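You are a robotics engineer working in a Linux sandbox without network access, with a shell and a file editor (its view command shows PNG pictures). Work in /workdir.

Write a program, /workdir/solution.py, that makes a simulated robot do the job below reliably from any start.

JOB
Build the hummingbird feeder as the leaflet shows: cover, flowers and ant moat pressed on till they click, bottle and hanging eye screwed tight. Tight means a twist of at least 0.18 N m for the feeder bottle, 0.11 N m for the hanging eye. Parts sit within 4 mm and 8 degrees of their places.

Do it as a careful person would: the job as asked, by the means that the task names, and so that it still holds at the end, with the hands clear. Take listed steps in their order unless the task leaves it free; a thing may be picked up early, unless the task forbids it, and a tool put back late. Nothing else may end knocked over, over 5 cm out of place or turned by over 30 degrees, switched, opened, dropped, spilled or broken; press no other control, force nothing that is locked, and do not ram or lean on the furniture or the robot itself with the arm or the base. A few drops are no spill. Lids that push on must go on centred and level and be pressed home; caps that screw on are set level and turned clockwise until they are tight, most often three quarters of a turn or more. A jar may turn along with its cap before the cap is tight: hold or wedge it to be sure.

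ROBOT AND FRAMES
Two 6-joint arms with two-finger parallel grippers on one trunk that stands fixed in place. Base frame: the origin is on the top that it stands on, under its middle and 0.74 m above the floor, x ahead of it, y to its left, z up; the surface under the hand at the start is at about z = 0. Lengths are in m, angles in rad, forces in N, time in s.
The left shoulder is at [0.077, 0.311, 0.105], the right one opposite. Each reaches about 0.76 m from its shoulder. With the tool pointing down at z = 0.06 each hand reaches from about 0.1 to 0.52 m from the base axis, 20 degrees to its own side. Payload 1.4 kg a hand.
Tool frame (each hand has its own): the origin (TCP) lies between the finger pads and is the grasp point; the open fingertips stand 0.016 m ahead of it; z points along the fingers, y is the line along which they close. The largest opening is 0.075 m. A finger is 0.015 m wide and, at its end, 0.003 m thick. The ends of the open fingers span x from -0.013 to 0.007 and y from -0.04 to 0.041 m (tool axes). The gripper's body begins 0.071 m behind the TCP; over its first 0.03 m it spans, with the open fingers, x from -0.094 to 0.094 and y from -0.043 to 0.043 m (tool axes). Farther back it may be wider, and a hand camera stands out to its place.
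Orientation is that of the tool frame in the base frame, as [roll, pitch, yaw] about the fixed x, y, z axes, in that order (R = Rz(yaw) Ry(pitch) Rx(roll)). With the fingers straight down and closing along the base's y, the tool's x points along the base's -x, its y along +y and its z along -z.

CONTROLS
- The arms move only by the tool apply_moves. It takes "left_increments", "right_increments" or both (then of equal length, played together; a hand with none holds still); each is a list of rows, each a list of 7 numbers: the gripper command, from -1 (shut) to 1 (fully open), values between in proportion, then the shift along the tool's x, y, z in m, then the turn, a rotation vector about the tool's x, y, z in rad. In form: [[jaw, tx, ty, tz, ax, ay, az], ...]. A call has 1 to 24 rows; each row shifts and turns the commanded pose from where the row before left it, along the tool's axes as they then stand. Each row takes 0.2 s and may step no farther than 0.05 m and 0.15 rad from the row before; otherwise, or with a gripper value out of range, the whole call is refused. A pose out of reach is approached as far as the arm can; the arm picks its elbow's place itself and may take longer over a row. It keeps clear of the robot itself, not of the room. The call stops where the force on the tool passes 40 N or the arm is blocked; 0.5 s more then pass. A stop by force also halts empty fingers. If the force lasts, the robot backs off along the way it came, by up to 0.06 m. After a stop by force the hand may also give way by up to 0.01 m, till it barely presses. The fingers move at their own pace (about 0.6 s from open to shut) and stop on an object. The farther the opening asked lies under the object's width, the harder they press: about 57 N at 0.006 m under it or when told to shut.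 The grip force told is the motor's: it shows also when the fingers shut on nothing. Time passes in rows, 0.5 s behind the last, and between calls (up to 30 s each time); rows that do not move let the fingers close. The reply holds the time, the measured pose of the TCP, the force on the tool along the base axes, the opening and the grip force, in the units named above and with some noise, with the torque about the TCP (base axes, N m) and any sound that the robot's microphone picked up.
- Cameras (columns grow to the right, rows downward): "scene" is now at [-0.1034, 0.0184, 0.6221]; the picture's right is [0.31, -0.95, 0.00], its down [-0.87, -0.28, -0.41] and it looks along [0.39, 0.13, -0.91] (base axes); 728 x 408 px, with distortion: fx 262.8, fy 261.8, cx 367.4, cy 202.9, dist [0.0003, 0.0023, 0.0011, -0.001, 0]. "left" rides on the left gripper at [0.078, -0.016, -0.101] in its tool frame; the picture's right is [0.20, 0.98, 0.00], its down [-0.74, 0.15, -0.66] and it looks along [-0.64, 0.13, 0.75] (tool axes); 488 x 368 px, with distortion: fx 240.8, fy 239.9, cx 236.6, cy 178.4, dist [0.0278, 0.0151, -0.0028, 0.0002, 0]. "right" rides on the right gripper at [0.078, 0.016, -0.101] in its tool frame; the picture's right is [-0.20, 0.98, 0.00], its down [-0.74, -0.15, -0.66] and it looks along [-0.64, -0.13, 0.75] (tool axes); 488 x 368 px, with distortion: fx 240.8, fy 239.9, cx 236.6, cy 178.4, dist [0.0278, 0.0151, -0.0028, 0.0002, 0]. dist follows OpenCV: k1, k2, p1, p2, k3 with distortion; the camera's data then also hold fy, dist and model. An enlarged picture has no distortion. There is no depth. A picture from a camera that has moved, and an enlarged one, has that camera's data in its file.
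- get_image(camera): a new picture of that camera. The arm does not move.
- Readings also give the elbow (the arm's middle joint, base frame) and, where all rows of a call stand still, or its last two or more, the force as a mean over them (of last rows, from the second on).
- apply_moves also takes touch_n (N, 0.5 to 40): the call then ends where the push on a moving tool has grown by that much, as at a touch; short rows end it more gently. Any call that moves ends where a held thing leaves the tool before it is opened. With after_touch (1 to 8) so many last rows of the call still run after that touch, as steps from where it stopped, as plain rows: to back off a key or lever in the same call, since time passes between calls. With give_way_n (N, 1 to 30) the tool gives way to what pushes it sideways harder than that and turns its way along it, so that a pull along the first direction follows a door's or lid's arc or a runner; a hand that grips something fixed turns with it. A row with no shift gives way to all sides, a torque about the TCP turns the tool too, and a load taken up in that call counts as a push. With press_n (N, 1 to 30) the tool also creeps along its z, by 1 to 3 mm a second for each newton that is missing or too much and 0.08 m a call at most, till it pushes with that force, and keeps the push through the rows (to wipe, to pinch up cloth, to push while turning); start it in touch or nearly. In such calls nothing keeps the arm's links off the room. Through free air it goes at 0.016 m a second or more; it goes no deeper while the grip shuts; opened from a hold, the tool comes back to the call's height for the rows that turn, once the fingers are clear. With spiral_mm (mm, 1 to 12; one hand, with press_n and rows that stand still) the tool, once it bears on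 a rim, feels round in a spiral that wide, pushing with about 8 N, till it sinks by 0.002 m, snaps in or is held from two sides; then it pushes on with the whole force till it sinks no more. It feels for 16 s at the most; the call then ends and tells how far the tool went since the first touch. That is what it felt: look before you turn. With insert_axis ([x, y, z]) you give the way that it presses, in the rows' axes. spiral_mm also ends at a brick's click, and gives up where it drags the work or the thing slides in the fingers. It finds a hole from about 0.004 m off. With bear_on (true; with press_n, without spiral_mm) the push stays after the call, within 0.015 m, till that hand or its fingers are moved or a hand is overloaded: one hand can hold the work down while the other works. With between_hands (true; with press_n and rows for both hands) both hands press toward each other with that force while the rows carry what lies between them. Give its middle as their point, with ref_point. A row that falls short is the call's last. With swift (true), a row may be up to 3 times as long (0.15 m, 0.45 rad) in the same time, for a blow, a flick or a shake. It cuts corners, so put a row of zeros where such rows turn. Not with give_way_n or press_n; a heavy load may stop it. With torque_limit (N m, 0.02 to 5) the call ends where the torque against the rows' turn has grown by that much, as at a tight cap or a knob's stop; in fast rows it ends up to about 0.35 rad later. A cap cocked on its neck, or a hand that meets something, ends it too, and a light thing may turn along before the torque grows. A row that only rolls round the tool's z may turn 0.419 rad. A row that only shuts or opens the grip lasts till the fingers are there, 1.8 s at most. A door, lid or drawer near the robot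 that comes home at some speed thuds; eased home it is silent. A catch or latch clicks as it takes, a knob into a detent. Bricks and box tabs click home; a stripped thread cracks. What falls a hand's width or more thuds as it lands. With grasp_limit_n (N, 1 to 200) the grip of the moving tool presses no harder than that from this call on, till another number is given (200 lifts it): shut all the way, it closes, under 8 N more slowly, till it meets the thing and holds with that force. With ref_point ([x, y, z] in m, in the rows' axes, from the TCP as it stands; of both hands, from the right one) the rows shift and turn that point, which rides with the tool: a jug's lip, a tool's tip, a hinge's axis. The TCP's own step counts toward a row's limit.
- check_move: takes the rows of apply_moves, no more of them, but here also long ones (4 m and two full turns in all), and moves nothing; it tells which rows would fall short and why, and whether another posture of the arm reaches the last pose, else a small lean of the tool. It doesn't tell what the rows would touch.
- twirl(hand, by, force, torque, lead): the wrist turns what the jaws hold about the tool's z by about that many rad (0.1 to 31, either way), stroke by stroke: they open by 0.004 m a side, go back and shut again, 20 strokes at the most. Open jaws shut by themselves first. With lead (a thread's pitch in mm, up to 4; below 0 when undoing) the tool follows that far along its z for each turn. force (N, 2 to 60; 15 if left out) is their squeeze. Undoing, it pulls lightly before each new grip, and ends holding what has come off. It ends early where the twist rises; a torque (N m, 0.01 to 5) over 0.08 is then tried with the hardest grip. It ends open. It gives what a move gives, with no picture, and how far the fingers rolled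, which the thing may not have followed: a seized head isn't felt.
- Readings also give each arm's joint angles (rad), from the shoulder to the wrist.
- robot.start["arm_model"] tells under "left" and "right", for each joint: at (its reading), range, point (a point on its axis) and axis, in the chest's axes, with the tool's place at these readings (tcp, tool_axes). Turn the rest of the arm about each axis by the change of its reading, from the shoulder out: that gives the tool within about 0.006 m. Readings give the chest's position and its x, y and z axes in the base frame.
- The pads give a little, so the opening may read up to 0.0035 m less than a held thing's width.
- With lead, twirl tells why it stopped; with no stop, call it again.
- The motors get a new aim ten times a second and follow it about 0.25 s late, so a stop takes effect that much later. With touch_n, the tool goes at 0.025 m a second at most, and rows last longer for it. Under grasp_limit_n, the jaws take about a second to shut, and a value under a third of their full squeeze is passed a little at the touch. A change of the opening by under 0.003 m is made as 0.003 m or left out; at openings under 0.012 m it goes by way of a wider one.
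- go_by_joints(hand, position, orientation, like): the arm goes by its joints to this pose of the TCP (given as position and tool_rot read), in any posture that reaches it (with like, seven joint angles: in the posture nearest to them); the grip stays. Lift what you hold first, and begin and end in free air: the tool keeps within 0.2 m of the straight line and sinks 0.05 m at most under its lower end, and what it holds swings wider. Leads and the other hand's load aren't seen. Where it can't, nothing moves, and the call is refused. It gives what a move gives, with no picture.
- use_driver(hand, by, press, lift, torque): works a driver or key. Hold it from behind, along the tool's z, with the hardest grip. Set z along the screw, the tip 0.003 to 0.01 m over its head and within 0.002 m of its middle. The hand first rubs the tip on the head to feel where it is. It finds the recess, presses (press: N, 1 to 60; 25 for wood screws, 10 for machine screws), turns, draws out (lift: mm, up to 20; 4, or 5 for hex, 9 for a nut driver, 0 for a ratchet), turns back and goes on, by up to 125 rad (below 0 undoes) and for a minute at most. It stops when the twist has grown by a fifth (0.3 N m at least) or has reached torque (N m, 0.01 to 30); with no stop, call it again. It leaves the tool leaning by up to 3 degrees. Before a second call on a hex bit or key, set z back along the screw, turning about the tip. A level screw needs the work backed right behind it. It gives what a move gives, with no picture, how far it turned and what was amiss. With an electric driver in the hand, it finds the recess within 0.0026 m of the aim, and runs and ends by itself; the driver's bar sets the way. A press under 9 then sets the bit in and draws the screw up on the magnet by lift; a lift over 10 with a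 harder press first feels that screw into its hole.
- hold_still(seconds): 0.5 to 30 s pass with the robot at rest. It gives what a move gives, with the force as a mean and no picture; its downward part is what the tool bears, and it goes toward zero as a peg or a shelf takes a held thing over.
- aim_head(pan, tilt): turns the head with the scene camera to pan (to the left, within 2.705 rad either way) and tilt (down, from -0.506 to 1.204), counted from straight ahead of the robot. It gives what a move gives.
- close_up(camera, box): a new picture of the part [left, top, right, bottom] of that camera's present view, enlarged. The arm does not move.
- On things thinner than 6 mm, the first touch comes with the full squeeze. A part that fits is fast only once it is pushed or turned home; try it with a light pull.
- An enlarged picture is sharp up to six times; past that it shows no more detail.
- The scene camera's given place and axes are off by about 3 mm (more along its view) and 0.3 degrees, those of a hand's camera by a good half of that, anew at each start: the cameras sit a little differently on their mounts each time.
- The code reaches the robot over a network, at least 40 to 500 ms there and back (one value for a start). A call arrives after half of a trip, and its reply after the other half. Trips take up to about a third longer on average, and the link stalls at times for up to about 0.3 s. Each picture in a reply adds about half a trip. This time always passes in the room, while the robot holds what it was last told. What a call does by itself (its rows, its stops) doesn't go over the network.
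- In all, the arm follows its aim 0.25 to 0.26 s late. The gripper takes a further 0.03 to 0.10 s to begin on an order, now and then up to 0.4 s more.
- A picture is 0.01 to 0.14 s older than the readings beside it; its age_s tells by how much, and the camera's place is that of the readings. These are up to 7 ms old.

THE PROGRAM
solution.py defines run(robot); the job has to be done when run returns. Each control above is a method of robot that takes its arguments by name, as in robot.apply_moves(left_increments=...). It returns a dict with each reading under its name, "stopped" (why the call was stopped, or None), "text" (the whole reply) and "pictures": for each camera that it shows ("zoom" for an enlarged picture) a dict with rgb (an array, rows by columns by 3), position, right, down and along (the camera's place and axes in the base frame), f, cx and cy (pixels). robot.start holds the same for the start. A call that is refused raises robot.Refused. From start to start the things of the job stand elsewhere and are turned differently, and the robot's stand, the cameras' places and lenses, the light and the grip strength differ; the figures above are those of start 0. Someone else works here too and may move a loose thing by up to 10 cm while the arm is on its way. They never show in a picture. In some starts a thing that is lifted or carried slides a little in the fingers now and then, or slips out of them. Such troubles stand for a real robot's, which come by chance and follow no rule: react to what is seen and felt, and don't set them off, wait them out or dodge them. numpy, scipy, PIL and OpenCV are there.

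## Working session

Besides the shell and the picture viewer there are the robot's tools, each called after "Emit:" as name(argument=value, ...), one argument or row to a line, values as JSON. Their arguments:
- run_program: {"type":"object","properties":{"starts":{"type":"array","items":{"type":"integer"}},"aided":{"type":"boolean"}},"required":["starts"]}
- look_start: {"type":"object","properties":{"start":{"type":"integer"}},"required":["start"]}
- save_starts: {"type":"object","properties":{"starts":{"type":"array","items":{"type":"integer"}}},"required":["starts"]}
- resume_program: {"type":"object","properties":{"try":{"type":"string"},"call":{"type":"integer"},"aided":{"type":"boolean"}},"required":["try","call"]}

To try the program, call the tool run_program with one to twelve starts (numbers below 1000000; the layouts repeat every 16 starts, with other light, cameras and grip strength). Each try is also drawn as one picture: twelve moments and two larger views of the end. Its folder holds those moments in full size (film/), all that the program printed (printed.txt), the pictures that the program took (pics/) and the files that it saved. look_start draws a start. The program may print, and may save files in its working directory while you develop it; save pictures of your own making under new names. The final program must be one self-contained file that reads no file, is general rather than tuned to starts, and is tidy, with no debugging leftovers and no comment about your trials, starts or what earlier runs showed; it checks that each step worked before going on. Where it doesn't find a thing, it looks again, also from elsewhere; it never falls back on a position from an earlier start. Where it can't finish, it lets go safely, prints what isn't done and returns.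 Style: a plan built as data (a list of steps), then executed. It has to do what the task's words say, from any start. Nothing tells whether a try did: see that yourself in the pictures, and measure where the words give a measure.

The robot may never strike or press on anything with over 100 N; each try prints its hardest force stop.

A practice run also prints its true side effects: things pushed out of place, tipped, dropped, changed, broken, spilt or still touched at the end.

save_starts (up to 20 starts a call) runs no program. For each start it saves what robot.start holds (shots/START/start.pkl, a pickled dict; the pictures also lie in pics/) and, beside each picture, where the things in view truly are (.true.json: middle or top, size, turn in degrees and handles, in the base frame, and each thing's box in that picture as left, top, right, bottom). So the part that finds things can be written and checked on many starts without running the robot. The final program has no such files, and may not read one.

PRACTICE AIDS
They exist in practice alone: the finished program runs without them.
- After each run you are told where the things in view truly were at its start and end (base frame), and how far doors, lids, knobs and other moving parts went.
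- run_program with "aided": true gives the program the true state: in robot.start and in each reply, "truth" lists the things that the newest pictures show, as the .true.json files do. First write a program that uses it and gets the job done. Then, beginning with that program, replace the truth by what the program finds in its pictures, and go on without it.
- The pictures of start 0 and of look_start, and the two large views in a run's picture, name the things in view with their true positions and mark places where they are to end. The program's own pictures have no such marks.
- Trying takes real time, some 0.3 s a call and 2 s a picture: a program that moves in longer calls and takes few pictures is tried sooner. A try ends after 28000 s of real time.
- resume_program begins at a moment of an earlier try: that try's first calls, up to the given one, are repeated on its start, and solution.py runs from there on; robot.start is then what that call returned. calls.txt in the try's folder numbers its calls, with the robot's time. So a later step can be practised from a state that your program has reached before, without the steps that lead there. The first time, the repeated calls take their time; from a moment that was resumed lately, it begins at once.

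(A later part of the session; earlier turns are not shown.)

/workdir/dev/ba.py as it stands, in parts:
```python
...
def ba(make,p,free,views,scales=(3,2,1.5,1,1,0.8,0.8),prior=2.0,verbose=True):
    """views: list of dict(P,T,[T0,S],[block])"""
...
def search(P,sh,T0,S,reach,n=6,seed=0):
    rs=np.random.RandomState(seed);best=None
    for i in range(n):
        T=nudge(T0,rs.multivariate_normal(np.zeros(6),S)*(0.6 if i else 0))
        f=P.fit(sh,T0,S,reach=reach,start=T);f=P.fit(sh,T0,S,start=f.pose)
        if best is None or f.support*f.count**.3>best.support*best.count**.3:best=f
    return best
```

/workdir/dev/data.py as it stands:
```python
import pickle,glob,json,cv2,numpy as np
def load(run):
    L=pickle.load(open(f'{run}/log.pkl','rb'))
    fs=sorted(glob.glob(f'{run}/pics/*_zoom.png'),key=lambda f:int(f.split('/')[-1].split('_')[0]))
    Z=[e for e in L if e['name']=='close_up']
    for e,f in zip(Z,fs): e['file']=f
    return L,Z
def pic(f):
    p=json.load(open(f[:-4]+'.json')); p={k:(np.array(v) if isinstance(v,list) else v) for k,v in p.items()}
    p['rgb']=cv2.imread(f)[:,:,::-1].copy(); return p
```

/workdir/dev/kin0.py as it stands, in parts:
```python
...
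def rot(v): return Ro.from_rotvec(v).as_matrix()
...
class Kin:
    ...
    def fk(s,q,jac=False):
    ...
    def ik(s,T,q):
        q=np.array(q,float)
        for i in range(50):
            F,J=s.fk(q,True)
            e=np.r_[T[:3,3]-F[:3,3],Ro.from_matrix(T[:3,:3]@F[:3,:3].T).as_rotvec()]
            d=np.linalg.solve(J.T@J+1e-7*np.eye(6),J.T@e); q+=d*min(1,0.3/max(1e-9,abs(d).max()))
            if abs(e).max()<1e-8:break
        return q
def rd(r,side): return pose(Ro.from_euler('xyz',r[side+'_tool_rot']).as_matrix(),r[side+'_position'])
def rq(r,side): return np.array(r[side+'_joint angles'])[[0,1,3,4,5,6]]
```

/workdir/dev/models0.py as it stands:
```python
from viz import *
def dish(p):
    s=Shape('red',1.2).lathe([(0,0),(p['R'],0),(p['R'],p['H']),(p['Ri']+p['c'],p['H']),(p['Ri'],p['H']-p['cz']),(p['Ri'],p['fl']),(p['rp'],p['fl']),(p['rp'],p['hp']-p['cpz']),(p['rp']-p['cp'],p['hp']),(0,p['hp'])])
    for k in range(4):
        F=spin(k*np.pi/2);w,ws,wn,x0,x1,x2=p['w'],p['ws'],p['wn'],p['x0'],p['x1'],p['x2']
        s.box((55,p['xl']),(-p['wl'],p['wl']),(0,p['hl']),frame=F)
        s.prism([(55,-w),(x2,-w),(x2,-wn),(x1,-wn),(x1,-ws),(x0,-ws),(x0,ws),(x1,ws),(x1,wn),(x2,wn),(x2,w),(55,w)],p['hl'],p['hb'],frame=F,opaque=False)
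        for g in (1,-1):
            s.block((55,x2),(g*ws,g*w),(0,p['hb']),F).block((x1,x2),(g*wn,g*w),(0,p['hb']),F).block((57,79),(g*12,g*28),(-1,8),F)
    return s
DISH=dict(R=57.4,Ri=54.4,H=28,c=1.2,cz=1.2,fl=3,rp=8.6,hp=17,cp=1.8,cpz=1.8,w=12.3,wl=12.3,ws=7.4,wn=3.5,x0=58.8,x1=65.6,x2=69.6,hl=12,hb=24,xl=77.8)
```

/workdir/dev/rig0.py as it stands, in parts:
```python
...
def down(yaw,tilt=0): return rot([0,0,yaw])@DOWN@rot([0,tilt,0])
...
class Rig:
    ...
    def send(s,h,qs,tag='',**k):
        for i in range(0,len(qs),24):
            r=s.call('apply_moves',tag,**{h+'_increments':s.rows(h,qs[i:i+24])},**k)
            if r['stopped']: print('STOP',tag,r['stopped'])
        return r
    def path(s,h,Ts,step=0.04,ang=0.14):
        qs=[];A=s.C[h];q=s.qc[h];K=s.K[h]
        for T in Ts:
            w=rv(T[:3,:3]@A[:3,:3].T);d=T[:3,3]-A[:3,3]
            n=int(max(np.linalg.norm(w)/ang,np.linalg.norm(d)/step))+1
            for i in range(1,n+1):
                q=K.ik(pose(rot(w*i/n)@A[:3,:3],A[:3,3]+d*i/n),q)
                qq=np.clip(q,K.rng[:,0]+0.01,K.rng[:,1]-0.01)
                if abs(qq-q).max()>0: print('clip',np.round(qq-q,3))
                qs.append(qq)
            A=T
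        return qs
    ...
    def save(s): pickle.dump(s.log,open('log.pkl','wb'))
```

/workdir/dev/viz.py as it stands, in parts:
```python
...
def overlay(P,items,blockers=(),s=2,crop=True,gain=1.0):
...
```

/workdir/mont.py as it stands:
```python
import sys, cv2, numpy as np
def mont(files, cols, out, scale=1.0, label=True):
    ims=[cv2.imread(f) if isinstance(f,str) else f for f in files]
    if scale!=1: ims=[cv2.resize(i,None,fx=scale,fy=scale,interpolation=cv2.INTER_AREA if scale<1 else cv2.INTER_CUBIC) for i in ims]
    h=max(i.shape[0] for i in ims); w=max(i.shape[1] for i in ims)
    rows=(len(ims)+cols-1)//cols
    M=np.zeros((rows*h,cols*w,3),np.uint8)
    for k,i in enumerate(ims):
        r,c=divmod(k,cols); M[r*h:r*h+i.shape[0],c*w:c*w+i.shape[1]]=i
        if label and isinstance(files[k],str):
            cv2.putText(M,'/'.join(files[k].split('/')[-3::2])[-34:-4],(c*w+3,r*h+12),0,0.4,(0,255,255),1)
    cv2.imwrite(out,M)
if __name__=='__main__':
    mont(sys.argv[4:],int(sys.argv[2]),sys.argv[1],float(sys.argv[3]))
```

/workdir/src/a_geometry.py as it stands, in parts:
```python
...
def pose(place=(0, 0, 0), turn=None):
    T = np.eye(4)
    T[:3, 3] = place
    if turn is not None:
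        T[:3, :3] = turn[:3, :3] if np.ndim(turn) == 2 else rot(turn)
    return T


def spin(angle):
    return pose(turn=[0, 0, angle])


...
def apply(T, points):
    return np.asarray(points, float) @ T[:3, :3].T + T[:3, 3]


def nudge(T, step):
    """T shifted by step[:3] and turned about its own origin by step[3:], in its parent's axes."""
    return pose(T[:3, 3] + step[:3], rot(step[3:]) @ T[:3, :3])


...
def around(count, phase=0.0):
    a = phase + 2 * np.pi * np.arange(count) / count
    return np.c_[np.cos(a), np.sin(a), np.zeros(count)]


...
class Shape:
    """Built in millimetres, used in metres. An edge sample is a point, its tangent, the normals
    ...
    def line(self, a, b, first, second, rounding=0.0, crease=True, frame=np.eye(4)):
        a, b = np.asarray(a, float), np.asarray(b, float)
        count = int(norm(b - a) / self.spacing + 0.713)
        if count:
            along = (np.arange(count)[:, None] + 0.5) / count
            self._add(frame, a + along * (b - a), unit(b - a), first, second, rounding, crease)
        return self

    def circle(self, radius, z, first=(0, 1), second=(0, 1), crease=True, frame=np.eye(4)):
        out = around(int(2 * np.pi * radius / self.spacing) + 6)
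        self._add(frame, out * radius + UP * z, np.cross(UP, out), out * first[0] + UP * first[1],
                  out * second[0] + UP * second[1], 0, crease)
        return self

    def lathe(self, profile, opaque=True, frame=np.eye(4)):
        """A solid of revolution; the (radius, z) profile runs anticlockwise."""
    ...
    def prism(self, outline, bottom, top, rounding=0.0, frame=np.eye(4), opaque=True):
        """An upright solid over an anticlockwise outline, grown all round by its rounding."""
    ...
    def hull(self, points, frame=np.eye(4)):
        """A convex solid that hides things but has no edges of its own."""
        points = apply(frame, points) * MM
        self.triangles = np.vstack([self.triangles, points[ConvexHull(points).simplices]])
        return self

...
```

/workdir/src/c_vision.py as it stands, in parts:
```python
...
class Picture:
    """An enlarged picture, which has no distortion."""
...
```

View /workdir/tmp/a.png

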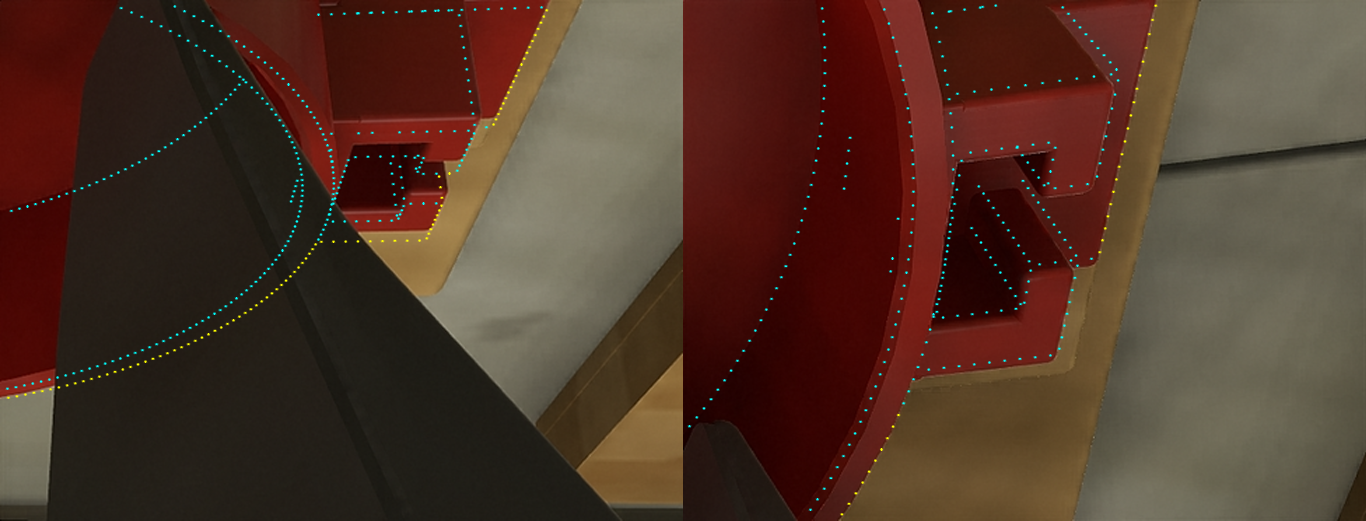

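```bash
cd /workdir && cat > tmp/a.py <<'EOF'
import sys;sys.path[:0]=['/workdir/dev']
from models0 import *
from ba import *
DISH.update(R=58,Ri=55,H=28,c=1.2,cz=1.2,rp=9,cp=2,cpz=2,x0=59.2,x1=66.1,x2=69.8,hl=10.7,hb=23.8,wn=3.4)
W=pose([0.288,0.15,0.006]);sh=dish(DISH);V=[]
for run in ('runs/006_start12','runs/006_start5'):
  L,Z=load(run);k=0
  for e in Z:
    if e['tag']=='rand':k+=1
    if e['tag'] in('near','sdish') or e['tag']=='rand' and k%8==0:
        P=Picture(pic(e['file']));f=search(P,sh,inv(P.told)@W,np.diag([0.008]*3+[0.05]*3)**2,0.025,4);V.append(dict(P=P,T=f.pose,e=e,s0=f.support));T=f.pose
    if e['tag']=='br':
        P=Picture(pic(e['file']));S=np.diag([0.001]*3+[0.006]*3)**2;f=search(P,sh,T,S,0.003,2);V.append(dict(P=P,T=f.pose,T0=T,S=S,e=e,s0=f.support*(f.count>100)))
V=[v for v in V if v['s0']>0.3]
p=ba(dish,DISH,[k for k in DISH if k!='R'],V,scales=(1.2,1.2,1,1,0.8,0.8,0.7),prior=0.5)
sh=dish(p);br=[v for v in V if v['e']['tag']=='br' and v['e']['file'][-12:-9] in('023','016')]
mont([overlay(v['P'],[(sh,v['T'])],crop=False,s=1.4,gain=1.6) for v in br[:2]],2,'tmp/a.png')
EOF
time python3 tmp/a.py
```

```text
Ri=55.03(0.01) H=27.10(0.03) c=0.63(0.01) cz=1.47(0.05) fl=3.09(0.03) rp=8.93(0.01) hp=17.13(0.03) cp=1.96(0.01) cpz=2.07(0.02) w=12.41(0.01) wl=12.34(0.01) ws=7.38(0.01) wn=3.37(0.00) x0=59.23(0.01) x1=66.18(0.01) x2=69.80(0.01) hl=10.76(0.03) hb=23.92(0.03) xl=78.02(0.01)
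sup [0.78 0.63 0.79 0.7  0.94 0.72 0.81 0.46 0.91 0.78 0.91 0.7  0.81 0.69 0.49 0.93 0.73 0.67 0.8  0.72 0.8  0.77 0.76 0.8  0.8  0.78 0.72 0.79 0.6  0.73 0.77 0.93 0.65 0.74 0.83 0.78 0.86 0.65 0.77
 0.71 0.57 0.96 0.69 0.74 0.78 0.58 0.79 0.73 0.73 0.75 0.76 0.71 0.67]
real	1m7.633s
user	1m39.553s
sys	0m4.945s
```

View /workdir/tmp/a.png

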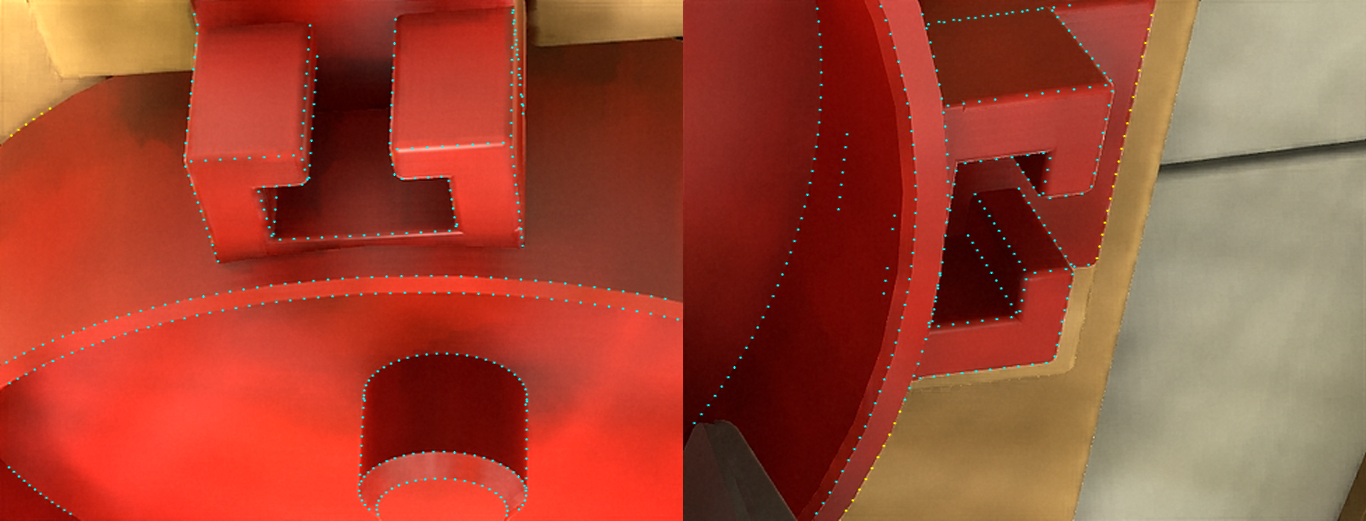

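```bash
cd /workdir && export OMP_NUM_THREADS=1 && sed -i "s/lathe(\[(0,0),(p\['R'\],0),(p\['R'\],p\['H'\])/lathe([(0,p['z0']),(p['R'],p['z0']),(p['R'],p['H'])/" dev/models0.py && cat >> dev/models0.py <<'EOF'
DISH.update(R=58,Ri=55,H=28,c=0.8,cz=0.8,rp=8.95,cp=2,cpz=2,x0=59.23,x1=66.18,x2=69.8,hl=11.66,hb=24.82,wn=3.37,ws=7.38,w=12.41,wl=12.34,xl=78.02,fl=4,hp=18,z0=0.9)
EOF
cat > tmp/a.py <<'EOF'
import sys;sys.path[:0]=['/workdir/dev']
from models0 import *
from ba import *
W=pose([0.288,0.15,0.006]);sh=dish(DISH);V=[]
run=sys.argv[1]
L,Z=load(run);E=None;out=[]
for e in Z:
    if e['tag'][0]=='j' or e['tag']=='rand':
        P=Picture(pic(e['file']))
        if E is None or e['tag']=='rand': f=search(P,sh,inv(P.told)@(W if E is None else E),np.diag([0.008]*3+[0.03]*3)**2,0.025,4)
        else: f=search(P,sh,inv(P.told)@E,np.diag([0.003]*3+[0.02]*3)**2,0.004,1)
        if e['tag']!='rand': E=P.told@f.pose
        elif len(V)<16 and f.support>0.6: V.append(dict(P=P,T=f.pose))
        out.append(dict(tag=e['tag'],q=e['q']['left'],qc=e['qc']['left'],told=P.told,fit=f))
pickle.dump((L[0]['reply'],out),open(f'tmp/arm_{run[-2:]}.pkl','wb'))
p=ba(dish,DISH,[k for k in DISH if k not in('R','H')],V,scales=(0.8,0.8,0.7),prior=0.5)
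EOF
python3 tmp/a.py runs/006_start12 & python3 tmp/a.py runs/006_start5; wait
cat > tmp/b.py <<'EOF'
import sys;sys.path[:0]=['/workdir/dev']
import kin0
from viz import *
W=pose([0.288,0.15,0.006])
for nm,run in (('12','runs/006_start12'),('t5','runs/006_start5')):
    st,D=pickle.load(open(f'tmp/arm_{nm}.pkl','rb'));K=kin0.Kin(st,'left')
    M=inv(kin0.rd(st,'left'))@Picture(pic(run+'/pics/000_left.png')).told
    for j in range(6):
        rows=[]
        for d in D:
            if d['tag']==f'j{j}':
                q=K.ik(d['told']@inv(M),d['q']);qt=K.ik(W@inv(d['fit'].pose)@inv(M),q)
                rows.append([d['qc'][j],q[j],(qt-q)[j]])
        r=np.array(rows)*1e3;r[:,:2]-=r[0,0]
        print(nm,j,'cmd ',' '.join(f'{x:5.0f}' for x in r[:,0]));print(nm,j,'lag ',' '.join(f'{x:5.1f}' for x in r[:,0]-r[:,1]));print(nm,j,'true',' '.join(f'{x:5.1f}' for x in r[:,2]))
EOF
python3 tmp/b.py
```

```text
Ri=54.91(0.01) c=0.53(0.02) cz=2.79(0.21) fl=4.32(0.03) rp=8.93(0.01) hp=18.25(0.04) cp=1.98(0.02) cpz=2.07(0.05) w=12.28(0.01) wl=12.30(0.02) ws=7.50(0.02) wn=3.52(0.02) x0=59.16(0.02) x1=66.10(0.02) x2=69.88(0.01) hl=11.79(0.03) hb=24.90(0.02) xl=77.92(0.02) z0=1.21(0.03)
sup [0.86 0.74 0.78 0.77 0.82 0.81 0.75 0.81 0.84 0.83 0.81 0.84 0.83 0.87 0.85 0.82]
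Ri=54.99(0.02) c=0.20(0.02) cz=1.73(0.13) fl=4.51(0.03) rp=8.90(0.01) hp=18.50(0.04) cp=1.92(0.02) cpz=2.06(0.05) w=12.31(0.01) wl=12.29(0.02) ws=7.39(0.02) wn=3.53(0.02) x0=59.28(0.02) x1=66.04(0.02) x2=69.85(0.01) hl=11.83(0.03) hb=25.07(0.02) xl=77.88(0.02) z0=1.53(0.03)
sup [0.9  0.8  0.8  0.76 0.86 0.77 0.78 0.84 0.8  0.85 0.85 0.85 0.81 0.87 0.83 0.81]
12 0 cmd      0     8    16    24    32    24    16     8     0    -8   -16   -24   -32   -40   -48   -40   -32   -24   -16    -8
12 0 lag   -0.5   2.8   9.4   8.9   7.7   1.9  -1.5  -5.0  -5.4  -6.8  -6.0  -3.9  -5.9  -3.4  -1.9   4.8   8.2  13.8  10.4  12.2
12 0 true  17.3  12.7  11.0  11.2  10.6  12.6  17.4  17.7  18.4  16.9  16.6  17.2  17.3  16.4  17.5  16.3  11.7  11.4  10.9  12.0
12 1 cmd      0    12    24    36    48    36    24    12     0   -12   -24   -36   -48   -60   -72   -60   -48   -36   -24   -12
12 1 lag   -9.9   0.8  12.5  10.2  21.5   9.9  -1.4 -12.8 -24.0 -28.8 -21.9 -28.7 -23.7 -22.9 -29.5 -18.0  -6.5   4.7   9.6  13.0
12 1 true -14.2 -15.5 -15.5 -15.3 -15.8 -15.3 -14.7 -13.6 -12.8 -13.4 -12.8 -12.9 -13.9 -14.0 -13.3 -14.2 -14.7 -15.5 -15.6 -15.1
12 2 cmd      0    12    24    36    48    36    24    12     0   -12   -24   -36   -48   -60   -72   -60   -48   -36   -24   -12
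12 2 lag   15.9  20.8  17.8  19.0  22.3  10.7  -0.9 -12.9 -14.0 -11.0 -16.5  -7.6 -11.1 -15.4 -15.1  -4.0   7.7  14.6  21.1  16.7
12 2 true   4.2   5.8   5.7   3.2   3.9   4.3   4.8   4.9   4.5   6.8   5.3   4.5   6.1   6.2   7.5   6.3   6.1   5.2   5.7   3.6
12 3 cmd      0    12    24    36    48    36    24    12     0   -12   -24   -36   -48   -60   -72   -60   -48   -36   -24   -12
12 3 lag   12.2   7.0  11.1   3.9   9.2  -2.0 -11.2 -14.2 -16.5 -17.3 -17.6 -21.9 -20.3 -15.9 -20.5  -7.8   3.3   9.9   9.8  13.2
12 3 true  -9.0  -9.7  -9.5  -9.7 -10.0  -9.7  -6.1  -6.6  -6.6  -6.5  -6.3  -6.5  -5.6  -6.5  -7.1  -7.5  -8.2  -8.0  -8.1  -8.0
12 4 cmd      0    12    24    36    48    36    24    12     0   -12   -24   -36   -48   -60   -72   -60   -48   -36   -24   -12
12 4 lag    0.8  11.4  18.8  14.1  14.7   3.3  -6.6 -14.8 -16.4 -14.1 -16.3 -14.5 -16.6 -15.5 -17.5  -6.5   4.5  14.3  15.0  15.6
12 4 true  12.7  10.8   9.7   9.2   9.1  10.2  11.9  13.7  14.4  14.3  14.4  14.5  14.6  14.7  14.5  13.5  13.1  10.7   9.4   9.6
12 5 cmd      0    16    32    48    64    48    32    16     0   -16   -32   -48   -64   -80   -96   -80   -64   -48   -32   -16
12 5 lag   18.0  19.1  19.4  19.1  17.4   1.2 -13.0 -10.6 -14.0 -13.1 -13.2 -10.6 -16.2 -14.4 -13.1   2.0  16.7  20.6  17.0  18.5
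12 5 true -36.6 -37.4 -37.0 -36.7 -35.9 -34.9 -32.8 -32.8 -33.8 -33.0 -33.3 -33.4 -33.1 -33.7 -33.2 -34.8 -36.2 -36.3 -36.8 -35.9
t5 0 cmd      0     8    16    24    32    24    16     8     0    -8   -16   -24   -32   -40   -48   -40   -32   -24   -16    -8
t5 0 lag    3.8   8.8   6.7   7.3   8.1   3.5  -2.2  -7.4  -3.1  -7.3  -4.5  -6.4  -9.0 -10.2  -6.8  -0.5   5.2  11.7  10.4   8.3
t5 0 true  -4.7  -8.1  -8.2  -8.1  -7.0  -4.6  -1.6  -2.0  -2.1  -1.6  -1.9  -2.1  -2.7  -3.0  -1.9  -4.0  -6.7  -7.3  -8.6  -8.3
t5 1 cmd      0    12    24    36    48    36    24    12     0   -12   -24   -36   -48   -60   -72   -60   -48   -36   -24   -12
t5 1 lag   -6.0   5.6  17.2  18.4  19.7   7.8  -3.4 -14.8 -26.1 -25.7 -23.4 -21.8 -27.8 -26.2 -23.3 -11.7  -0.2  11.2  16.2  18.1
t5 1 true -32.1 -33.0 -32.8 -34.1 -32.1 -32.7 -31.6 -30.4 -30.4 -32.5 -31.6 -32.2 -31.0 -31.6 -33.8 -34.0 -34.3 -34.5 -34.1 -35.3
t5 2 cmd      0    12    24    36    48    36    24    12     0   -12   -24   -36   -48   -60   -72   -60   -48   -36   -24   -12
t5 2 lag    9.0   7.4  11.0  11.9   7.1  -4.8 -15.8 -23.7 -17.3 -20.7 -14.7 -21.3 -16.0 -21.5 -16.3  -4.7   7.0  15.2  12.5  12.1
t5 2 true  26.0  25.1  25.7  24.9  24.4  23.7  24.7  25.6  25.6  27.2  28.3  27.0  28.6  28.7  29.6  28.0  27.0  28.6  26.7  25.8
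t5 3 cmd      0    12    24    36    48    36    24    12     0   -12   -24   -36   -48   -60   -72   -60   -48   -36   -24   -12
t5 3 lag   14.3  12.5   9.8  14.1  10.5  -0.1 -11.4 -11.7 -12.8 -11.2 -13.5 -11.4 -14.1 -12.1 -11.9   0.5  11.7  11.7  17.3  10.1
t5 3 true -24.9 -24.9 -25.2 -25.6 -26.7 -23.3 -22.6 -23.2 -23.5 -22.8 -24.2 -23.3 -23.8 -24.1 -24.7 -23.5 -25.4 -24.8 -25.3 -25.3
t5 4 cmd      0    12    24    36    48    36    24    12     0   -12   -24   -36   -48   -60   -72   -60   -48   -36   -24   -12
t5 4 lag   -0.7   8.9  18.0  19.7  19.1   7.5  -2.9 -12.5 -15.1 -18.3 -16.6 -19.6 -19.2 -18.2 -18.6  -6.9   3.5  13.2  15.4  17.6
t5 4 true  -8.1 -10.6 -10.3 -10.9 -11.4  -9.7  -8.4  -6.0  -5.4  -5.7  -5.7  -5.0  -5.7  -4.9  -5.7  -5.9  -7.6 -10.7 -10.6 -10.8
t5 5 cmd      0    16    32    48    64    48    32    16    -0   -16   -32   -48   -64   -80   -96   -80   -64   -48   -32   -16
t5 5 lag   19.5  21.7  18.1  19.1  21.5   6.6  -3.8  -7.7 -10.9  -8.5 -11.3  -9.2 -11.2 -10.1 -13.2   1.8  17.0  20.3  21.8  17.2
t5 5 true  42.3  42.5  42.1  42.5  41.9  43.3  43.7  45.4  44.6  44.9  44.9  43.3  45.5  45.9  45.1  44.3  43.1  43.4  43.3  41.7
```

```bash
cd /workdir && sed -i "s/if abs(qq-q).max()>0: print('clip',np.round(qq-q,3))/pass/" dev/rig0.py && cat > solution.py <<'EOF'
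import sys;sys.path.insert(0,'/workdir/dev')
from rig0 import *
def run(robot):
    g=Rig(robot)
    try: go(g,robot)
    finally: g.save()
def go(g,robot):
    L='left';K=g.K[L]
    g.go(L,pose(down(-0.6),[0.288,0.15,0.12]),pose(down(-0.6),[0.288,0.15,0.08]))
    q0=g.qc[L].copy();B=np.array([11,22,18,14,18,17])*1e-3;s=np.array([1,1,1,-1,1,1])
    for nm,prof in (('step',[1,1,1]),('ramp',[.25,.5,.75,1,1,1]),('ease',[.6,.8,.9,.95,.98,1,1,1])):
        for k in (0,0,0,0,1,2,3,4,5,6,7,8,9,10,11,12):
            e=q0+s*(B+k*1e-3);a=e-s*(2*B+0.02)
            g.send(L,[a,a,a]+[a+(e-a)*x for x in prof],nm)
    for k in (0,0,0,0,1,2,3,4,5,6,7,8,9,10,11,12):
        e=q0+s*k*1e-3
        g.send(L,[e+s*B*a*(-1)**i for i,a in enumerate(np.linspace(2.0,0.9,12))]+[e,e],'dither')
    e=q0+s*B;a=e-s*(2*B+0.02);g.send(L,[a,a,a,e,e,e]);h=e-s*B*0.5;g.send(L,[h,h],'pulse');r0=g.q(L)
    for amp in np.repeat(np.arange(1.0,2.01,0.1),3):
        hh=h+g.q(L)-r0
        g.send(L,[hh+s*B*(amp-0.5),hh,hh],'pulse')
EOF
cat > tmp/c.py <<'EOF'
import pickle,sys,glob,numpy as np
L=pickle.load(open(sorted(glob.glob('runs/*'))[-1]+'/log.pkl','rb'));s=np.array([1,1,1,-1,1,1])
for t in ('step','ramp','ease','dither','pulse'):
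    q=np.array([e['q']['left'] for e in L[1:] if e['tag']==t])*1e3*s
    q=np.diff(q,axis=0) if t=='pulse' else q-q[0]
    for j in range(6): print(t,j,' '.join(f'{x:4.1f}' for x in q[:,j]))
EOF
```

```text
(no output)
```

Emit:
run_program(
  starts=[12],
  aided=true,
)

```text
start 12: the program ran to its end; ended at 220 s after 100 calls; force stops 0; side effects: none; picture: runs/007_start12/film.png
truly, at the start (base frame, m): float valve middle [0.118, 0.009, 0.009], turned -56.0 degrees; perch middle [0.336, 0.007, 0.005], turned -137.0 degrees; perch middle [0.364, -0.073, 0.005], turned -162.0 degrees; perch middle [0.412, -0.162, 0.005], turned -158.0 degrees; perch middle [0.323, -0.28, 0.005], turned -168.0 degrees; sealing ring middle [0.399, 0.315, 0.023], turned -92.0 degrees; feeder cover middle [0.222, -0.136, 0.014], turned -76.0 degrees; flower port middle [0.33, 0.46, 0.016], turned -92.0 degrees; flower port middle [0.327, 0.405, 0.016], turned -92.0 degrees; flower port middle [0.325, 0.35, 0.016], turned -92.0 degrees; flower port middle [0.323, 0.295, 0.016], turned -92.0 degrees; feeder bottle middle [0.403, 0.43, 0.059], turned -92.0 degrees; ant moat middle [0.237, -0.289, 0.017], turned -89.0 degrees; hanging eye middle [0.401, 0.375, 0.026], turned -92.0 degrees; parts board middle [0.372, 0.383, 0.011], turned -92.0 degrees; feeder dish middle [0.288, 0.15, 0.02], turned -90.0 degrees
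truly, at the end (base frame, m): float valve middle [0.118, 0.009, 0.009], turned -56.0 degrees; perch middle [0.336, 0.007, 0.005], turned -137.0 degrees; perch middle [0.364, -0.073, 0.005], turned -162.0 degrees; perch middle [0.412, -0.162, 0.005], turned -158.0 degrees; perch middle [0.323, -0.28, 0.005], turned -168.0 degrees; sealing ring middle [0.399, 0.315, 0.023], turned -92.0 degrees; feeder cover middle [0.222, -0.136, 0.014], turned -76.0 degrees; flower port middle [0.33, 0.46, 0.016], turned -92.0 degrees; flower port middle [0.327, 0.405, 0.016], turned -92.0 degrees; flower port middle [0.325, 0.35, 0.016], turned -92.0 degrees; flower port middle [0.323, 0.295, 0.016], turned -92.0 degrees; feeder bottle middle [0.403, 0.43, 0.059], turned -92.0 degrees; ant moat middle [0.237, -0.289, 0.017], turned -89.0 degrees; hanging eye middle [0.401, 0.375, 0.026], turned -92.0 degrees; feeder dish middle [0.288, 0.15, 0.02], turned -90.0 degrees; parts board middle [0.372, 0.383, 0.011], turned -92.0 degrees
```

```bash
cd /workdir && python3 tmp/c.py
```

```text
step 0  0.0 -4.3 -1.1 -0.2 -3.2 -2.4  2.0  3.9  1.5  1.6  3.4  3.9  3.7  7.5  8.7  8.8
step 1  0.0 10.0  3.7  4.6  8.4 12.7 11.3 12.4  9.7 12.2  8.5 15.2 11.9 25.5 22.2 26.0
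step 2  0.0 -6.8 -2.4 -1.9 -5.5 -9.5 -4.6 -3.5 -2.2  0.5  0.8 -5.2  4.6 -6.2 -3.2 -5.1
step 3  0.0 -3.7 -0.7  0.7 -4.1 -1.8 -4.3 -2.1  0.5  0.8  2.3 -3.9  2.5  0.3  5.0  1.8
step 4  0.0  2.1  2.0  2.0  3.1  2.1  5.1  5.0  7.0  6.1  7.0  9.0  9.1 10.0 12.9 11.9
step 5  0.0 -4.3 -0.1 -0.2 -1.2 -1.4  2.0  3.9  4.5  1.6  4.4  5.9  3.7  7.5 10.7 11.8
ramp 0  0.0  2.2 -0.1 -2.3 -1.8  0.7  1.4  2.5  3.9  6.1  7.6  7.3  9.8 10.5  9.4 12.5
ramp 1  0.0 -8.1 -6.3 -4.6 -1.2 -4.2 -4.3 -2.8  0.8 -1.3 -1.7  1.7  2.5  5.8  5.8  5.7
ramp 2  0.0  8.6  2.1  3.6  3.9  8.3  9.4 11.3  6.8 16.3 12.3 11.4 13.8 17.1 13.9 14.1
ramp 3  0.0  4.6 -0.2  1.0  0.7  6.2  4.2  5.5  2.7  6.0  5.6  8.2  6.4 15.0  9.8  7.8
ramp 4  0.0  4.1  2.2  2.2  1.2  5.2  4.2  4.1  6.2  7.2  5.2  7.1 11.2 10.1  9.2 12.1
ramp 5  0.0  0.2 -3.1 -0.3 -2.8 -3.3 -1.6  6.5  2.9  3.1  2.6  8.3  6.8 10.5  7.4 10.5
ease 0  0.0 -1.2 -1.3  0.3 -1.8  3.1  1.4  3.7  3.1  4.2  3.1  3.9  5.2  9.2  5.2 12.7
ease 1  0.0 -6.3  1.9 -2.8 -3.4 -1.8  0.2  5.9  3.0  7.7  0.1 10.8  9.4 15.9  8.0 11.1
ease 2  0.0  4.7  0.9  0.7  6.0  9.0  5.0  5.6  8.1  9.6 18.9  6.9 12.3 12.2 16.0 14.2
ease 3  0.0  5.3  2.8  1.9  7.6  9.3  9.3  8.5 13.2  9.4 21.0 12.8 16.7 18.1 21.0 20.4
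ease 4  0.0 -3.3 -2.0  1.9 -2.3  3.0 -0.1  4.0  2.0  5.1  2.9  7.0  7.0 11.0  7.0 10.9
ease 5  0.0 -1.2  0.7  0.3 -2.8  2.1  1.4  1.7  1.1  4.2  6.1  3.9  5.2  9.2  5.2 10.7
dither 0  0.0 -0.6  0.7 -6.0 -2.7 -0.2 -1.4 -1.7 -1.0 -0.9  3.8  4.0  4.5  6.7  6.2  7.7
dither 1  0.0 -5.8 -1.9 -1.2 -5.1 -6.7  0.6 -2.0  3.6  4.0  3.7  4.3  4.5  1.8  7.6  7.6
dither 2  0.0 -1.2 -1.5 -1.3 -0.5  6.3 -2.3  4.5  2.3  2.9  4.9  7.2 12.1 15.1 12.5 12.9
dither 3  0.0  2.0  1.6  1.4  3.4  8.6  4.3  8.5  6.9  8.9  8.6 12.5 13.7 15.9 15.1 15.5
dither 4  0.0 -2.1 -2.0 -4.0 -2.1 -0.1 -0.0  1.0  1.0  1.9  3.0  4.9  5.0  5.9  8.0  7.9
dither 5  0.0 -2.6 -3.3 -6.0 -2.7 -0.2 -3.4 -3.7 -1.0  3.1  1.8  4.0  2.5  4.7  4.2  5.7
pulse 0 -1.3 -0.9 -0.5 -0.7  0.5 -0.3 -0.0  0.0  1.6  1.9 -0.6  0.1  0.2 -2.2 -0.9 -0.6 -0.8  0.3  2.3 -1.4 -0.2 -1.1  0.9 -1.2 -0.4  0.4  1.3  1.3  0.8 -2.2 -1.7  2.2  0.7
pulse 1 -0.2 -0.6 -0.5 -0.1  0.5 -0.3  0.0 -0.0 -0.3  0.3  0.8  0.7  0.2 -0.1 -0.3  1.8 -1.1 -0.1  0.3  1.2  0.6  0.3 -0.6  0.9  4.2 -0.4  1.0  2.1  5.2  3.4  5.4  5.8  1.1
pulse 2  0.3  0.3  0.2  0.1 -0.2 -0.1  0.0  0.0  0.4 -0.0 -1.2 -0.2 -0.2  0.1 -0.0 -1.0  1.0  0.2 -0.3 -0.6  0.5  0.1  0.4  0.2 -1.5  0.6 -0.3  0.0  1.3 -0.1 -0.7 -1.6  2.8
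pulse 3  0.1 -0.3 -0.3  0.0  0.3 -0.3  0.0  0.0  0.1  0.4 -1.4 -0.5 -0.0  0.1 -0.3 -1.2  1.9  0.1 -0.0 -1.3  1.2  0.4 -0.2  1.1 -2.3  0.2  0.7 -1.9  1.4  0.2 -1.3 -1.0  0.7
pulse 4  0.8  1.2  0.0  0.0 -0.0  0.0  0.0  0.0  0.0  4.0  1.0  2.0  2.0  2.0  1.0  2.0 -0.0  2.0  2.0  5.0  3.0  2.0  4.0  3.0  5.0  4.0  3.0  4.0  4.0  4.0  5.0  7.9  4.9
pulse 5  0.7  1.1 -0.5 -0.7  0.5 -0.3 -0.0  0.0 -0.4  1.9 -0.6  0.1  0.2 -0.2 -0.9  1.4 -0.8  0.3  0.3  0.6 -0.2 -0.1  0.9 -0.2  0.6  0.4 -0.7  1.3  2.8  1.8  1.3  2.2  2.7
```

```bash
cd /workdir && cat > tmp/c.py <<'EOF'
import sys;sys.path[:0]=['/workdir/dev']
import kin0
from viz import *
L=pickle.load(open(sorted(glob.glob('runs/*'))[-1]+'/log.pkl','rb'));K=kin0.Kin(L[0]['reply'],'left')
for t in ('step','ramp','ease','dither'):
    E=[e for e in L[1:] if e['tag']==t]
    g=np.array([gap(K.fk(e['qc']['left']),kin0.rd(e['reply'],'left')) for e in E])*1e3
    R=rot([0,0,-0.6]);g=np.c_[g[:,:3]@R,g[:,3:]@R]
    lag=np.array([e['qc']['left']-kin0.rq(e['reply'],'left') for e in E])*1e3
    df=np.array([e['q']['left']-kin0.rq(e['reply'],'left') for e in E])*1e3
    print(t,'cart sd',g.std(0),'lag mean',lag.mean(0),'sd',lag.std(0),'ik-raw',df.std(0))
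E=[e for e in L[1:] if e['tag']=='pulse']
q=np.array([kin0.rq(e['reply'],'left') for e in E])*1e3
print((q-q[0]).T.astype(int))
EOF
python3 tmp/c.py
```

```text
step cart sd [0.82 0.51 0.6  1.01 2.8  1.11] lag mean [  6.36  11.79  15.63 -12.5   15.13  15.23] sd [2.08 3.76 5.18 3.59 0.93 1.77] ik-raw [0.8  0.85 0.53 0.79 0.6  0.71]
ramp cart sd [0.6  0.42 0.54 1.7  1.99 2.26] lag mean [  8.48  17.66  12.2  -11.38  17.32  16.54] sd [1.49 2.14 2.67 2.47 1.41 2.17] ik-raw [0.73 0.91 0.99 0.92 0.76 1.05]
ease cart sd [0.58 0.42 0.7  1.84 3.29 1.29] lag mean [ 9.79 19.23 12.88 -9.19 17.5  19.48] sd [1.69 3.25 3.01 3.07 1.64 1.35] ik-raw [0.64 0.92 0.69 0.84 0.57 0.84]
dither cart sd [0.5  0.51 0.47 1.07 2.69 1.73] lag mean [  1.67  -3.71 -11.12   4.56  -2.68   0.79] sd [2.03 2.18 2.7  1.9  0.93 1.5 ] ik-raw [0.61 0.67 0.87 1.04 0.6  0.82]
[[ 0 -2 -2 -2 -3 -2 -3 -2 -3 -2  0  0  0  0 -2 -2 -3 -3 -3 -2 -3 -3 -3 -3 -3 -5 -5 -3 -2 -2 -2 -3 -3 -2]
 [ 0  0  0  0  0  0  0  0  0  0  0  0  0  0  0  0  0  0  0  0  1  1  1  1  3  7  7  7 10 15 19 24 28 31]
 [ 0  0  0  0  0  0  0  0  0  0  0  0  0  0  0  0  0  0  0  0  0  0  0  0  0  0  0  0  0  0  0  0  0  0]
 [ 0  0  0  0  0  0  0  0  0  0  0  0  2  0  0  0  2  2  2  2  2  2  2  2  2  2  2  2  3  2  2  2  2  3]
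 [ 0  0  2  2  2  2  2  2  2  2  5  7  9 10 12 14 16 17 17 19 24 28 31 33 38 42 45 49 52 57 61 66 73 78]
 [ 0  0  0  0  0  0  0  0  0  0  0  0  0  0  0  0  0  0  0  0  0  2  2  2  2  2  2  2  3  5  7  9 12 14]]
```

```bash
cd /workdir && export OMP_NUM_THREADS=1 && cat > tmp/b.py <<'EOF'
import sys;sys.path[:0]=['/workdir/dev']
import kin0
from viz import *
W=pose([0.288,0.15,0.006])
B=np.array([9,20,17,14,17,16])*1e-3
def chain(K,q,ex=None):
    T=np.eye(4);F=[]
    for i in range(6):
        w=K.ax[i]*(q[i]-K.q0[i]);R=rot(w)
        if ex is not None:R=rot(ex[i])@R
        T=T@pose(K.pt[i]-R@K.pt[i],R);F.append(T)
    return F
def grav(K,q):
    F=chain(K,q);P=[apply(F[i],K.pt[i]) for i in range(6)];A=[F[i][:3,:3]@K.ax[i] for i in range(6)];T=F[5]@K.T0
    ms=[(1,1.2,(P[1]+P[2])/2),(2,0.85,(P[2]+P[3])/2),(3,0.5,P[3]*.4+.6*apply(T,[-.044,0,-.166])),(5,1.0,apply(T,[-.04,0,-.11]))]
    return np.array([sum(m*A[j]@np.cross(c-P[j],[0,0,-9.81]) for l,m,c in ms if l>=j) for j in range(6)])
for nm,run in (('12','runs/006_start12'),('t5','runs/006_start5')):
    st,D=pickle.load(open(f'tmp/arm_{nm}.pkl','rb'));K=kin0.Kin(st,'left')
    M=inv(kin0.rd(st,'left'))@Picture(pic(run+'/pics/000_left.png')).told
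    D=[d for i,d in enumerate(D) if d['fit'].support>0.6 and (d['tag']=='rand' or i%6==0)]
    for d in D: d['qq']=K.ik(d['told']@inv(M),d['q']);d['g']=grav(K,d['qq'])
    for mode in ('off','sag','axes'):
        pr=np.r_[[.05]*6,[.004]*6,[.002]*3,[.003]*3,[.002 if mode!='off' else 1e-7]*6,[.02 if mode=='axes' else 1e-7]*18]
        def res(x,raw=False):
            x=x*pr;r=[]
            for d in D:
                q=d['qq']+x[:6]-x[6:12]*np.tanh(2*(d['qc']-d['qq'])/B)+x[18:24]*d['g']
                T=chain(K,q,x[24:].reshape(6,3))[5]@K.T0
                r.append(gap(T,W@inv(d['fit'].pose)@inv(nudge(M,x[12:18]))))
            r=np.array(r)
            return r if raw else np.r_[(r/[.0005,.0005,.0005,.003,.003,.003]).ravel(),x/pr]
        s=least_squares(res,np.zeros(len(pr)),loss='soft_l1',f_scale=2,max_nfev=12);x=s.x*pr*1e3
        print(nm,mode,len(D),'rms',np.median(np.abs(res(s.x,True)),0)*1.48e3,'\n  off',x[:6],'back',x[6:12],'cam',x[12:18],'sag',x[18:24])
        if mode=='axes':print(x[24:])
EOF
time python3 tmp/b.py
```

```text
12 off 60 rms [0.67 0.64 0.7  2.95 2.78 3.12] 
  off [ 12.63  -9.27  20.11 -25.59   4.31 -38.01] back [ 3.69 -1.32  0.19  1.52  2.44  2.91] cam [ 0.15 -0.7  -5.49 -7.17 -1.35  0.2 ] sag [-0.  0.  0.  0. -0. -0.]
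12 sag 60 rms [0.51 0.83 0.48 2.17 2.5  3.08] 
  off [ 12.77 -19.18   4.3  -22.21   4.36 -37.77] back [ 3.46 -0.12  0.26  1.19  2.7   2.84] cam [ 0.16 -0.66 -4.43 -7.1  -1.42  0.22] sag [ 0.    1.7   2.68  8.2  -0.25  0.12]
12 axes 60 rms [0.38 0.56 0.25 1.24 1.51 1.82] 
  off [ 12.44   3.56   6.55  -4.11   7.31 -36.92] back [3.12 0.76 0.56 1.12 2.45 2.74] cam [ 0.03 -0.26 -5.02 -4.25 -0.84  0.19] sag [-0.    0.94  0.72  9.02  2.2   0.1 ]
[  3.26 -18.53  -1.98   0.84   0.56  10.81  -3.55   1.09   1.69  -5.77  -0.6    3.96   0.87 -18.73  -7.75  -5.97   0.62  -5.53]
t5 off 60 rms [0.78 0.69 1.67 2.66 4.12 2.18] 
  off [  0.29 -23.68  40.59 -41.03 -13.26  47.54] back [ 3.33 -2.56  0.2   0.54  3.36  1.65] cam [ 0.34  1.58 -6.75 -4.05 -4.81 -0.66] sag [ 0.  0. -0.  0. -0.  0.]
t5 sag 60 rms [0.64 0.88 0.66 3.07 4.12 2.3 ] 
  off [  0.27 -37.99  75.58 -37.7  -13.4   47.67] back [3.22 0.18 0.83 0.72 3.3  1.62] cam [ 0.37  1.56 -5.67 -4.36 -4.84 -0.61] sag [ 0.    2.75 -8.07 20.78  1.56  0.13]
t5 axes 60 rms [0.44 0.65 0.27 1.94 2.6  1.43] 
  off [ -7.36   7.13  38.29  49.02 -14.61  38.55] back [2.82 0.56 0.64 0.91 3.18 1.4 ] cam [ 0.02  1.78 -7.02 -2.9  -2.87 -0.59] sag [ 0.    0.99 -8.18 16.79  4.01  0.07]
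[ -2.43 -15.96   1.17   2.2    1.11  -5.99   0.96   5.77   1.65  -1.66   7.17   0.96  -2.69 -90.71  -1.43  -2.88   3.96   5.78]
real	0m51.780s
user	0m51.680s
sys	0m0.060s
```

```bash
cd /workdir && export OMP_NUM_THREADS=1 && cat >> dev/models0.py <<'EOF'
def valve(p):
    return Shape(None,0.8).lathe([(p['r'],0),(p['R'],0),(p['R'],p['t']),(p['Rh'],p['t']),(p['Rh'],p['H']),(p['r']+p['c'],p['H']),(p['r'],p['H']-p['c'])])
VALVE=dict(R=27,t=3,Rh=13.5,H=18,r=9.6,c=0.8)
def cover(p):
    s=Shape('red',1.0).lathe([(p['rf'],p['zb']),(51,p['zb']),(51,0),(54.5,0),(54.5,p['zb']),(p['R'],p['zb']),(p['R'],p['zt']),(p['Rc'],p['zt']),(p['Rc'],p['H']),(p['rc']+p['c'],p['H']),(p['rc'],p['H']-p['c']),(p['rc'],p['zf']),(p['rf'],p['zf'])])
    for d in around(4,np.pi/4): s.circle(p['rh'],p['zt'],frame=pose(d*p['Rh']))
    return s
COVER=dict(R=66.5,zb=8,zt=11,Rc=20,rc=15.2,c=1,H=28,zf=11,rf=9,rh=5,Rh=40)
def moat(p):
    return Shape('green',0.8).lathe([(6,0),(p['Rs'],0),(p['Rs'],p['zs']),(p['R'],p['zs']),(p['R'],p['H']),(p['Ri'],p['H']),(p['Ri'],p['zf']),(p['Rb'],p['zf']),(p['Rb'],p['Hb']),(p['r']+p['c'],p['Hb']),(p['r'],p['Hb']-p['c']),(p['r'],20),(0,20),(0,12),(6,12)])
MOAT=dict(R=25,Rs=14,zs=12,H=33,Ri=22.3,zf=15,Rb=9,Hb=33,r=4.3,c=0.8)
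def ring(p):
    return Shape('black',0.6).lathe([(p['r'],0),(p['R'],0),(p['R'],p['H']),(p['r'],p['H'])])
RING=dict(R=14.5,r=9,H=4)
def star(a,b,n=48,ph=0):
    u=around(n,ph);return u[:,:2]*(a+b*np.cos(6*2*np.pi*np.arange(n)/n))[:,None]
def flower(p):
    s=Shape('yellow',0.7).lathe([(0,0),(p['rs'],0),(p['rs'],p['zs']),(p['Rb'],p['zs']),(p['Rb'],p['zh']),(0,p['zh'])])
    s.prism(star(p['R']-p['b'],p['b']),p['zh'],p['H'],opaque=False)
    for k in range(2): s.hull([(*q,z) for q in (around(3,k*np.pi/3)*13.5)[:,:2] for z in (p['zh'],p['H'])])
    s.hull([(*q,z) for q in (around(6,np.pi/6)*10.5)[:,:2] for z in (p['zh'],p['H'])])
    o=star(p['ri']-p['bi'],p['bi'])
    for a,b in zip(o,np.roll(o,-1,0)): s.line((*a,p['H']),(*b,p['H']),UP,UP)
    return s
FLOWER=dict(R=14,b=1.5,zh=16,H=19,Rb=8,zs=8,rs=4.7,ri=5.3,bi=0.7)
def perch(p):
    s=Shape('green',0.7)
    s.box((p['xb'],p['L']),(-p['wb'],p['wb']),(0,p['hb']),p['rb'])
    s.box((2,p['xb']+2.5),(-p['ws'],p['ws']),(0,p['hs']),p['rs'])
    s.box((0,p['xf']),(-p['wf'],p['wf']),(0,p['hf']),p['rf'])
    return s
PERCH=dict(L=39,xb=32,wb=22,hb=10,rb=2,ws=3,hs=10,rs=0.8,xf=6,wf=7,hf=10,rf=0.8)
def bottle(p):
    s=Shape(None,1.0).lathe([(0,0),(p['rn'],0),(p['rn'],p['zn']),(0,p['zn'])]).lathe([(0,p['zt']),(p['rs'],p['zt']),(p['rs'],p['H']-p['c']),(p['rs']-p['c'],p['H']),(0,p['H'])])
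    s.lathe([(p['R']-.01,p['z0']-.1),(p['R'],p['z0']),(p['R'],p['z1']),(p['R']-.01,p['z1']+.1)],opaque=False)
    for k in 'abc': s.circle(p['Rr'],p[k]-p['w'],(1,0),(1,0)).circle(p['Rr'],p[k]+p['w'],(1,0),(1,0))
    return s
BOTTLE=dict(R=28,Rr=28,rn=14.5,zn=22,zt=97,rs=6,H=109,c=1,z0=36,z1=86,a=48,b=62,w=0.5,cc=0)
EOF
cat > tmp/a.py <<'EOF'
import sys;sys.path[:0]=['/workdir/dev']
from models0 import *
from ba import *
L,Z=load('runs/005_start0');th={}
for t in L[0]['reply']['truth']: th.setdefault(t['name'].split()[-1],[]).append(t)
ims=[];R={}
for tag,key,ix,make,p,fix,yaw0 in (('valve','valve',0,valve,VALVE,['R'],0),('cover','cover',0,cover,COVER,['R','H','zb'],0),('moat','moat',0,moat,MOAT,['R','H'],0),('ring','ring',0,ring,RING,['R'],0),('flower','port',3,flower,FLOWER,['R','H','rs'],0),('perch','perch',3,perch,PERCH,['wb'],0)):
    t=th[key][ix];W=pose([*t['centre'][:2],t['foot_top_z'][0]])@spin(t['yaw']*DEG+yaw0);sh=make(p)
    if tag=='perch':W=W@pose([-0.0195,0,0])
    V=[]
    for e in Z:
        if e['tag']==tag:
            P=Picture(pic(e['file']));T0=inv(P.told)@W
            if e['args']['camera']=='left':
                Tr=pose(e['reply']['left_position']) if 'left_position' in e['reply'] else pose(apply(P.told,[0,0,0.128]))
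                T0=inv(nudge(Tr,np.array([2,8 if tag=='valve' else 3,9,70,15 if tag=='valve' else 55,0])*1e-3)@inv(Tr)@P.told)@W
            f=search(P,sh,T0,np.diag([0.006]*3+[0.04]*3)**2,0.018,14);V.append(dict(P=P,T=f.pose,e=e))
    print(tag);p=ba(make,p,[k for k in p if k not in fix],V,scales=(5,4,3,2,1.5,1.5,1,1),prior=1);R[tag]=(p,V)
    for v in V[-2:]:
        im=overlay(v['P'],[(make(p),v['T'])],s=1.3,gain=1.3);ims.append(cv2.resize(im,None,fx=380/max(im.shape),fy=380/max(im.shape),interpolation=cv2.INTER_AREA))
pickle.dump(R,open('tmp/parts.pkl','wb'))
mont(ims,4,'tmp/a.png')
EOF
time python3 tmp/a.py
```

```text
valve
t=3.86(0.06) Rh=14.01(0.02) H=17.91(0.07) r=9.33(0.02) c=0.77(0.03)
sup [0.86 0.96]
cover
zt=10.00(0.06) Rc=20.95(0.02) rc=15.19(0.03) c=1.07(0.04) zf=10.70(0.11) rf=8.96(0.04) rh=5.10(0.03) Rh=42.04(0.04)
sup [0.88 0.91 0.91 0.89]
moat
Rs=12.50(0.07) zs=14.64(0.06) Ri=22.08(0.01) zf=16.05(0.06) Rb=9.05(0.01) Hb=33.76(0.04) r=4.31(0.05) c=-0.07(0.06)
sup [0.95 0.72 0.93]
ring
r=9.05(0.01) H=3.93(0.02)
sup [0.87 0.93 0.88]
flower
b=1.78(0.04) zh=15.48(0.09) Rb=7.47(0.46) zs=8.38(0.37) ri=5.81(0.10) bi=1.24(0.08)
sup [0.18 0.17]
perch
L=38.76(0.17) xb=32.00(0.21) hb=9.68(0.17) rb=1.72(0.23) ws=2.66(0.10) hs=9.52(0.18) rs=-0.05(0.31) xf=5.74(0.21) wf=6.91(0.11) hf=9.77(0.20) rf=0.59(0.37)
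sup [0.76 0.95 0.93]
real	0m43.041s
user	0m41.959s
sys	0m1.440s
```

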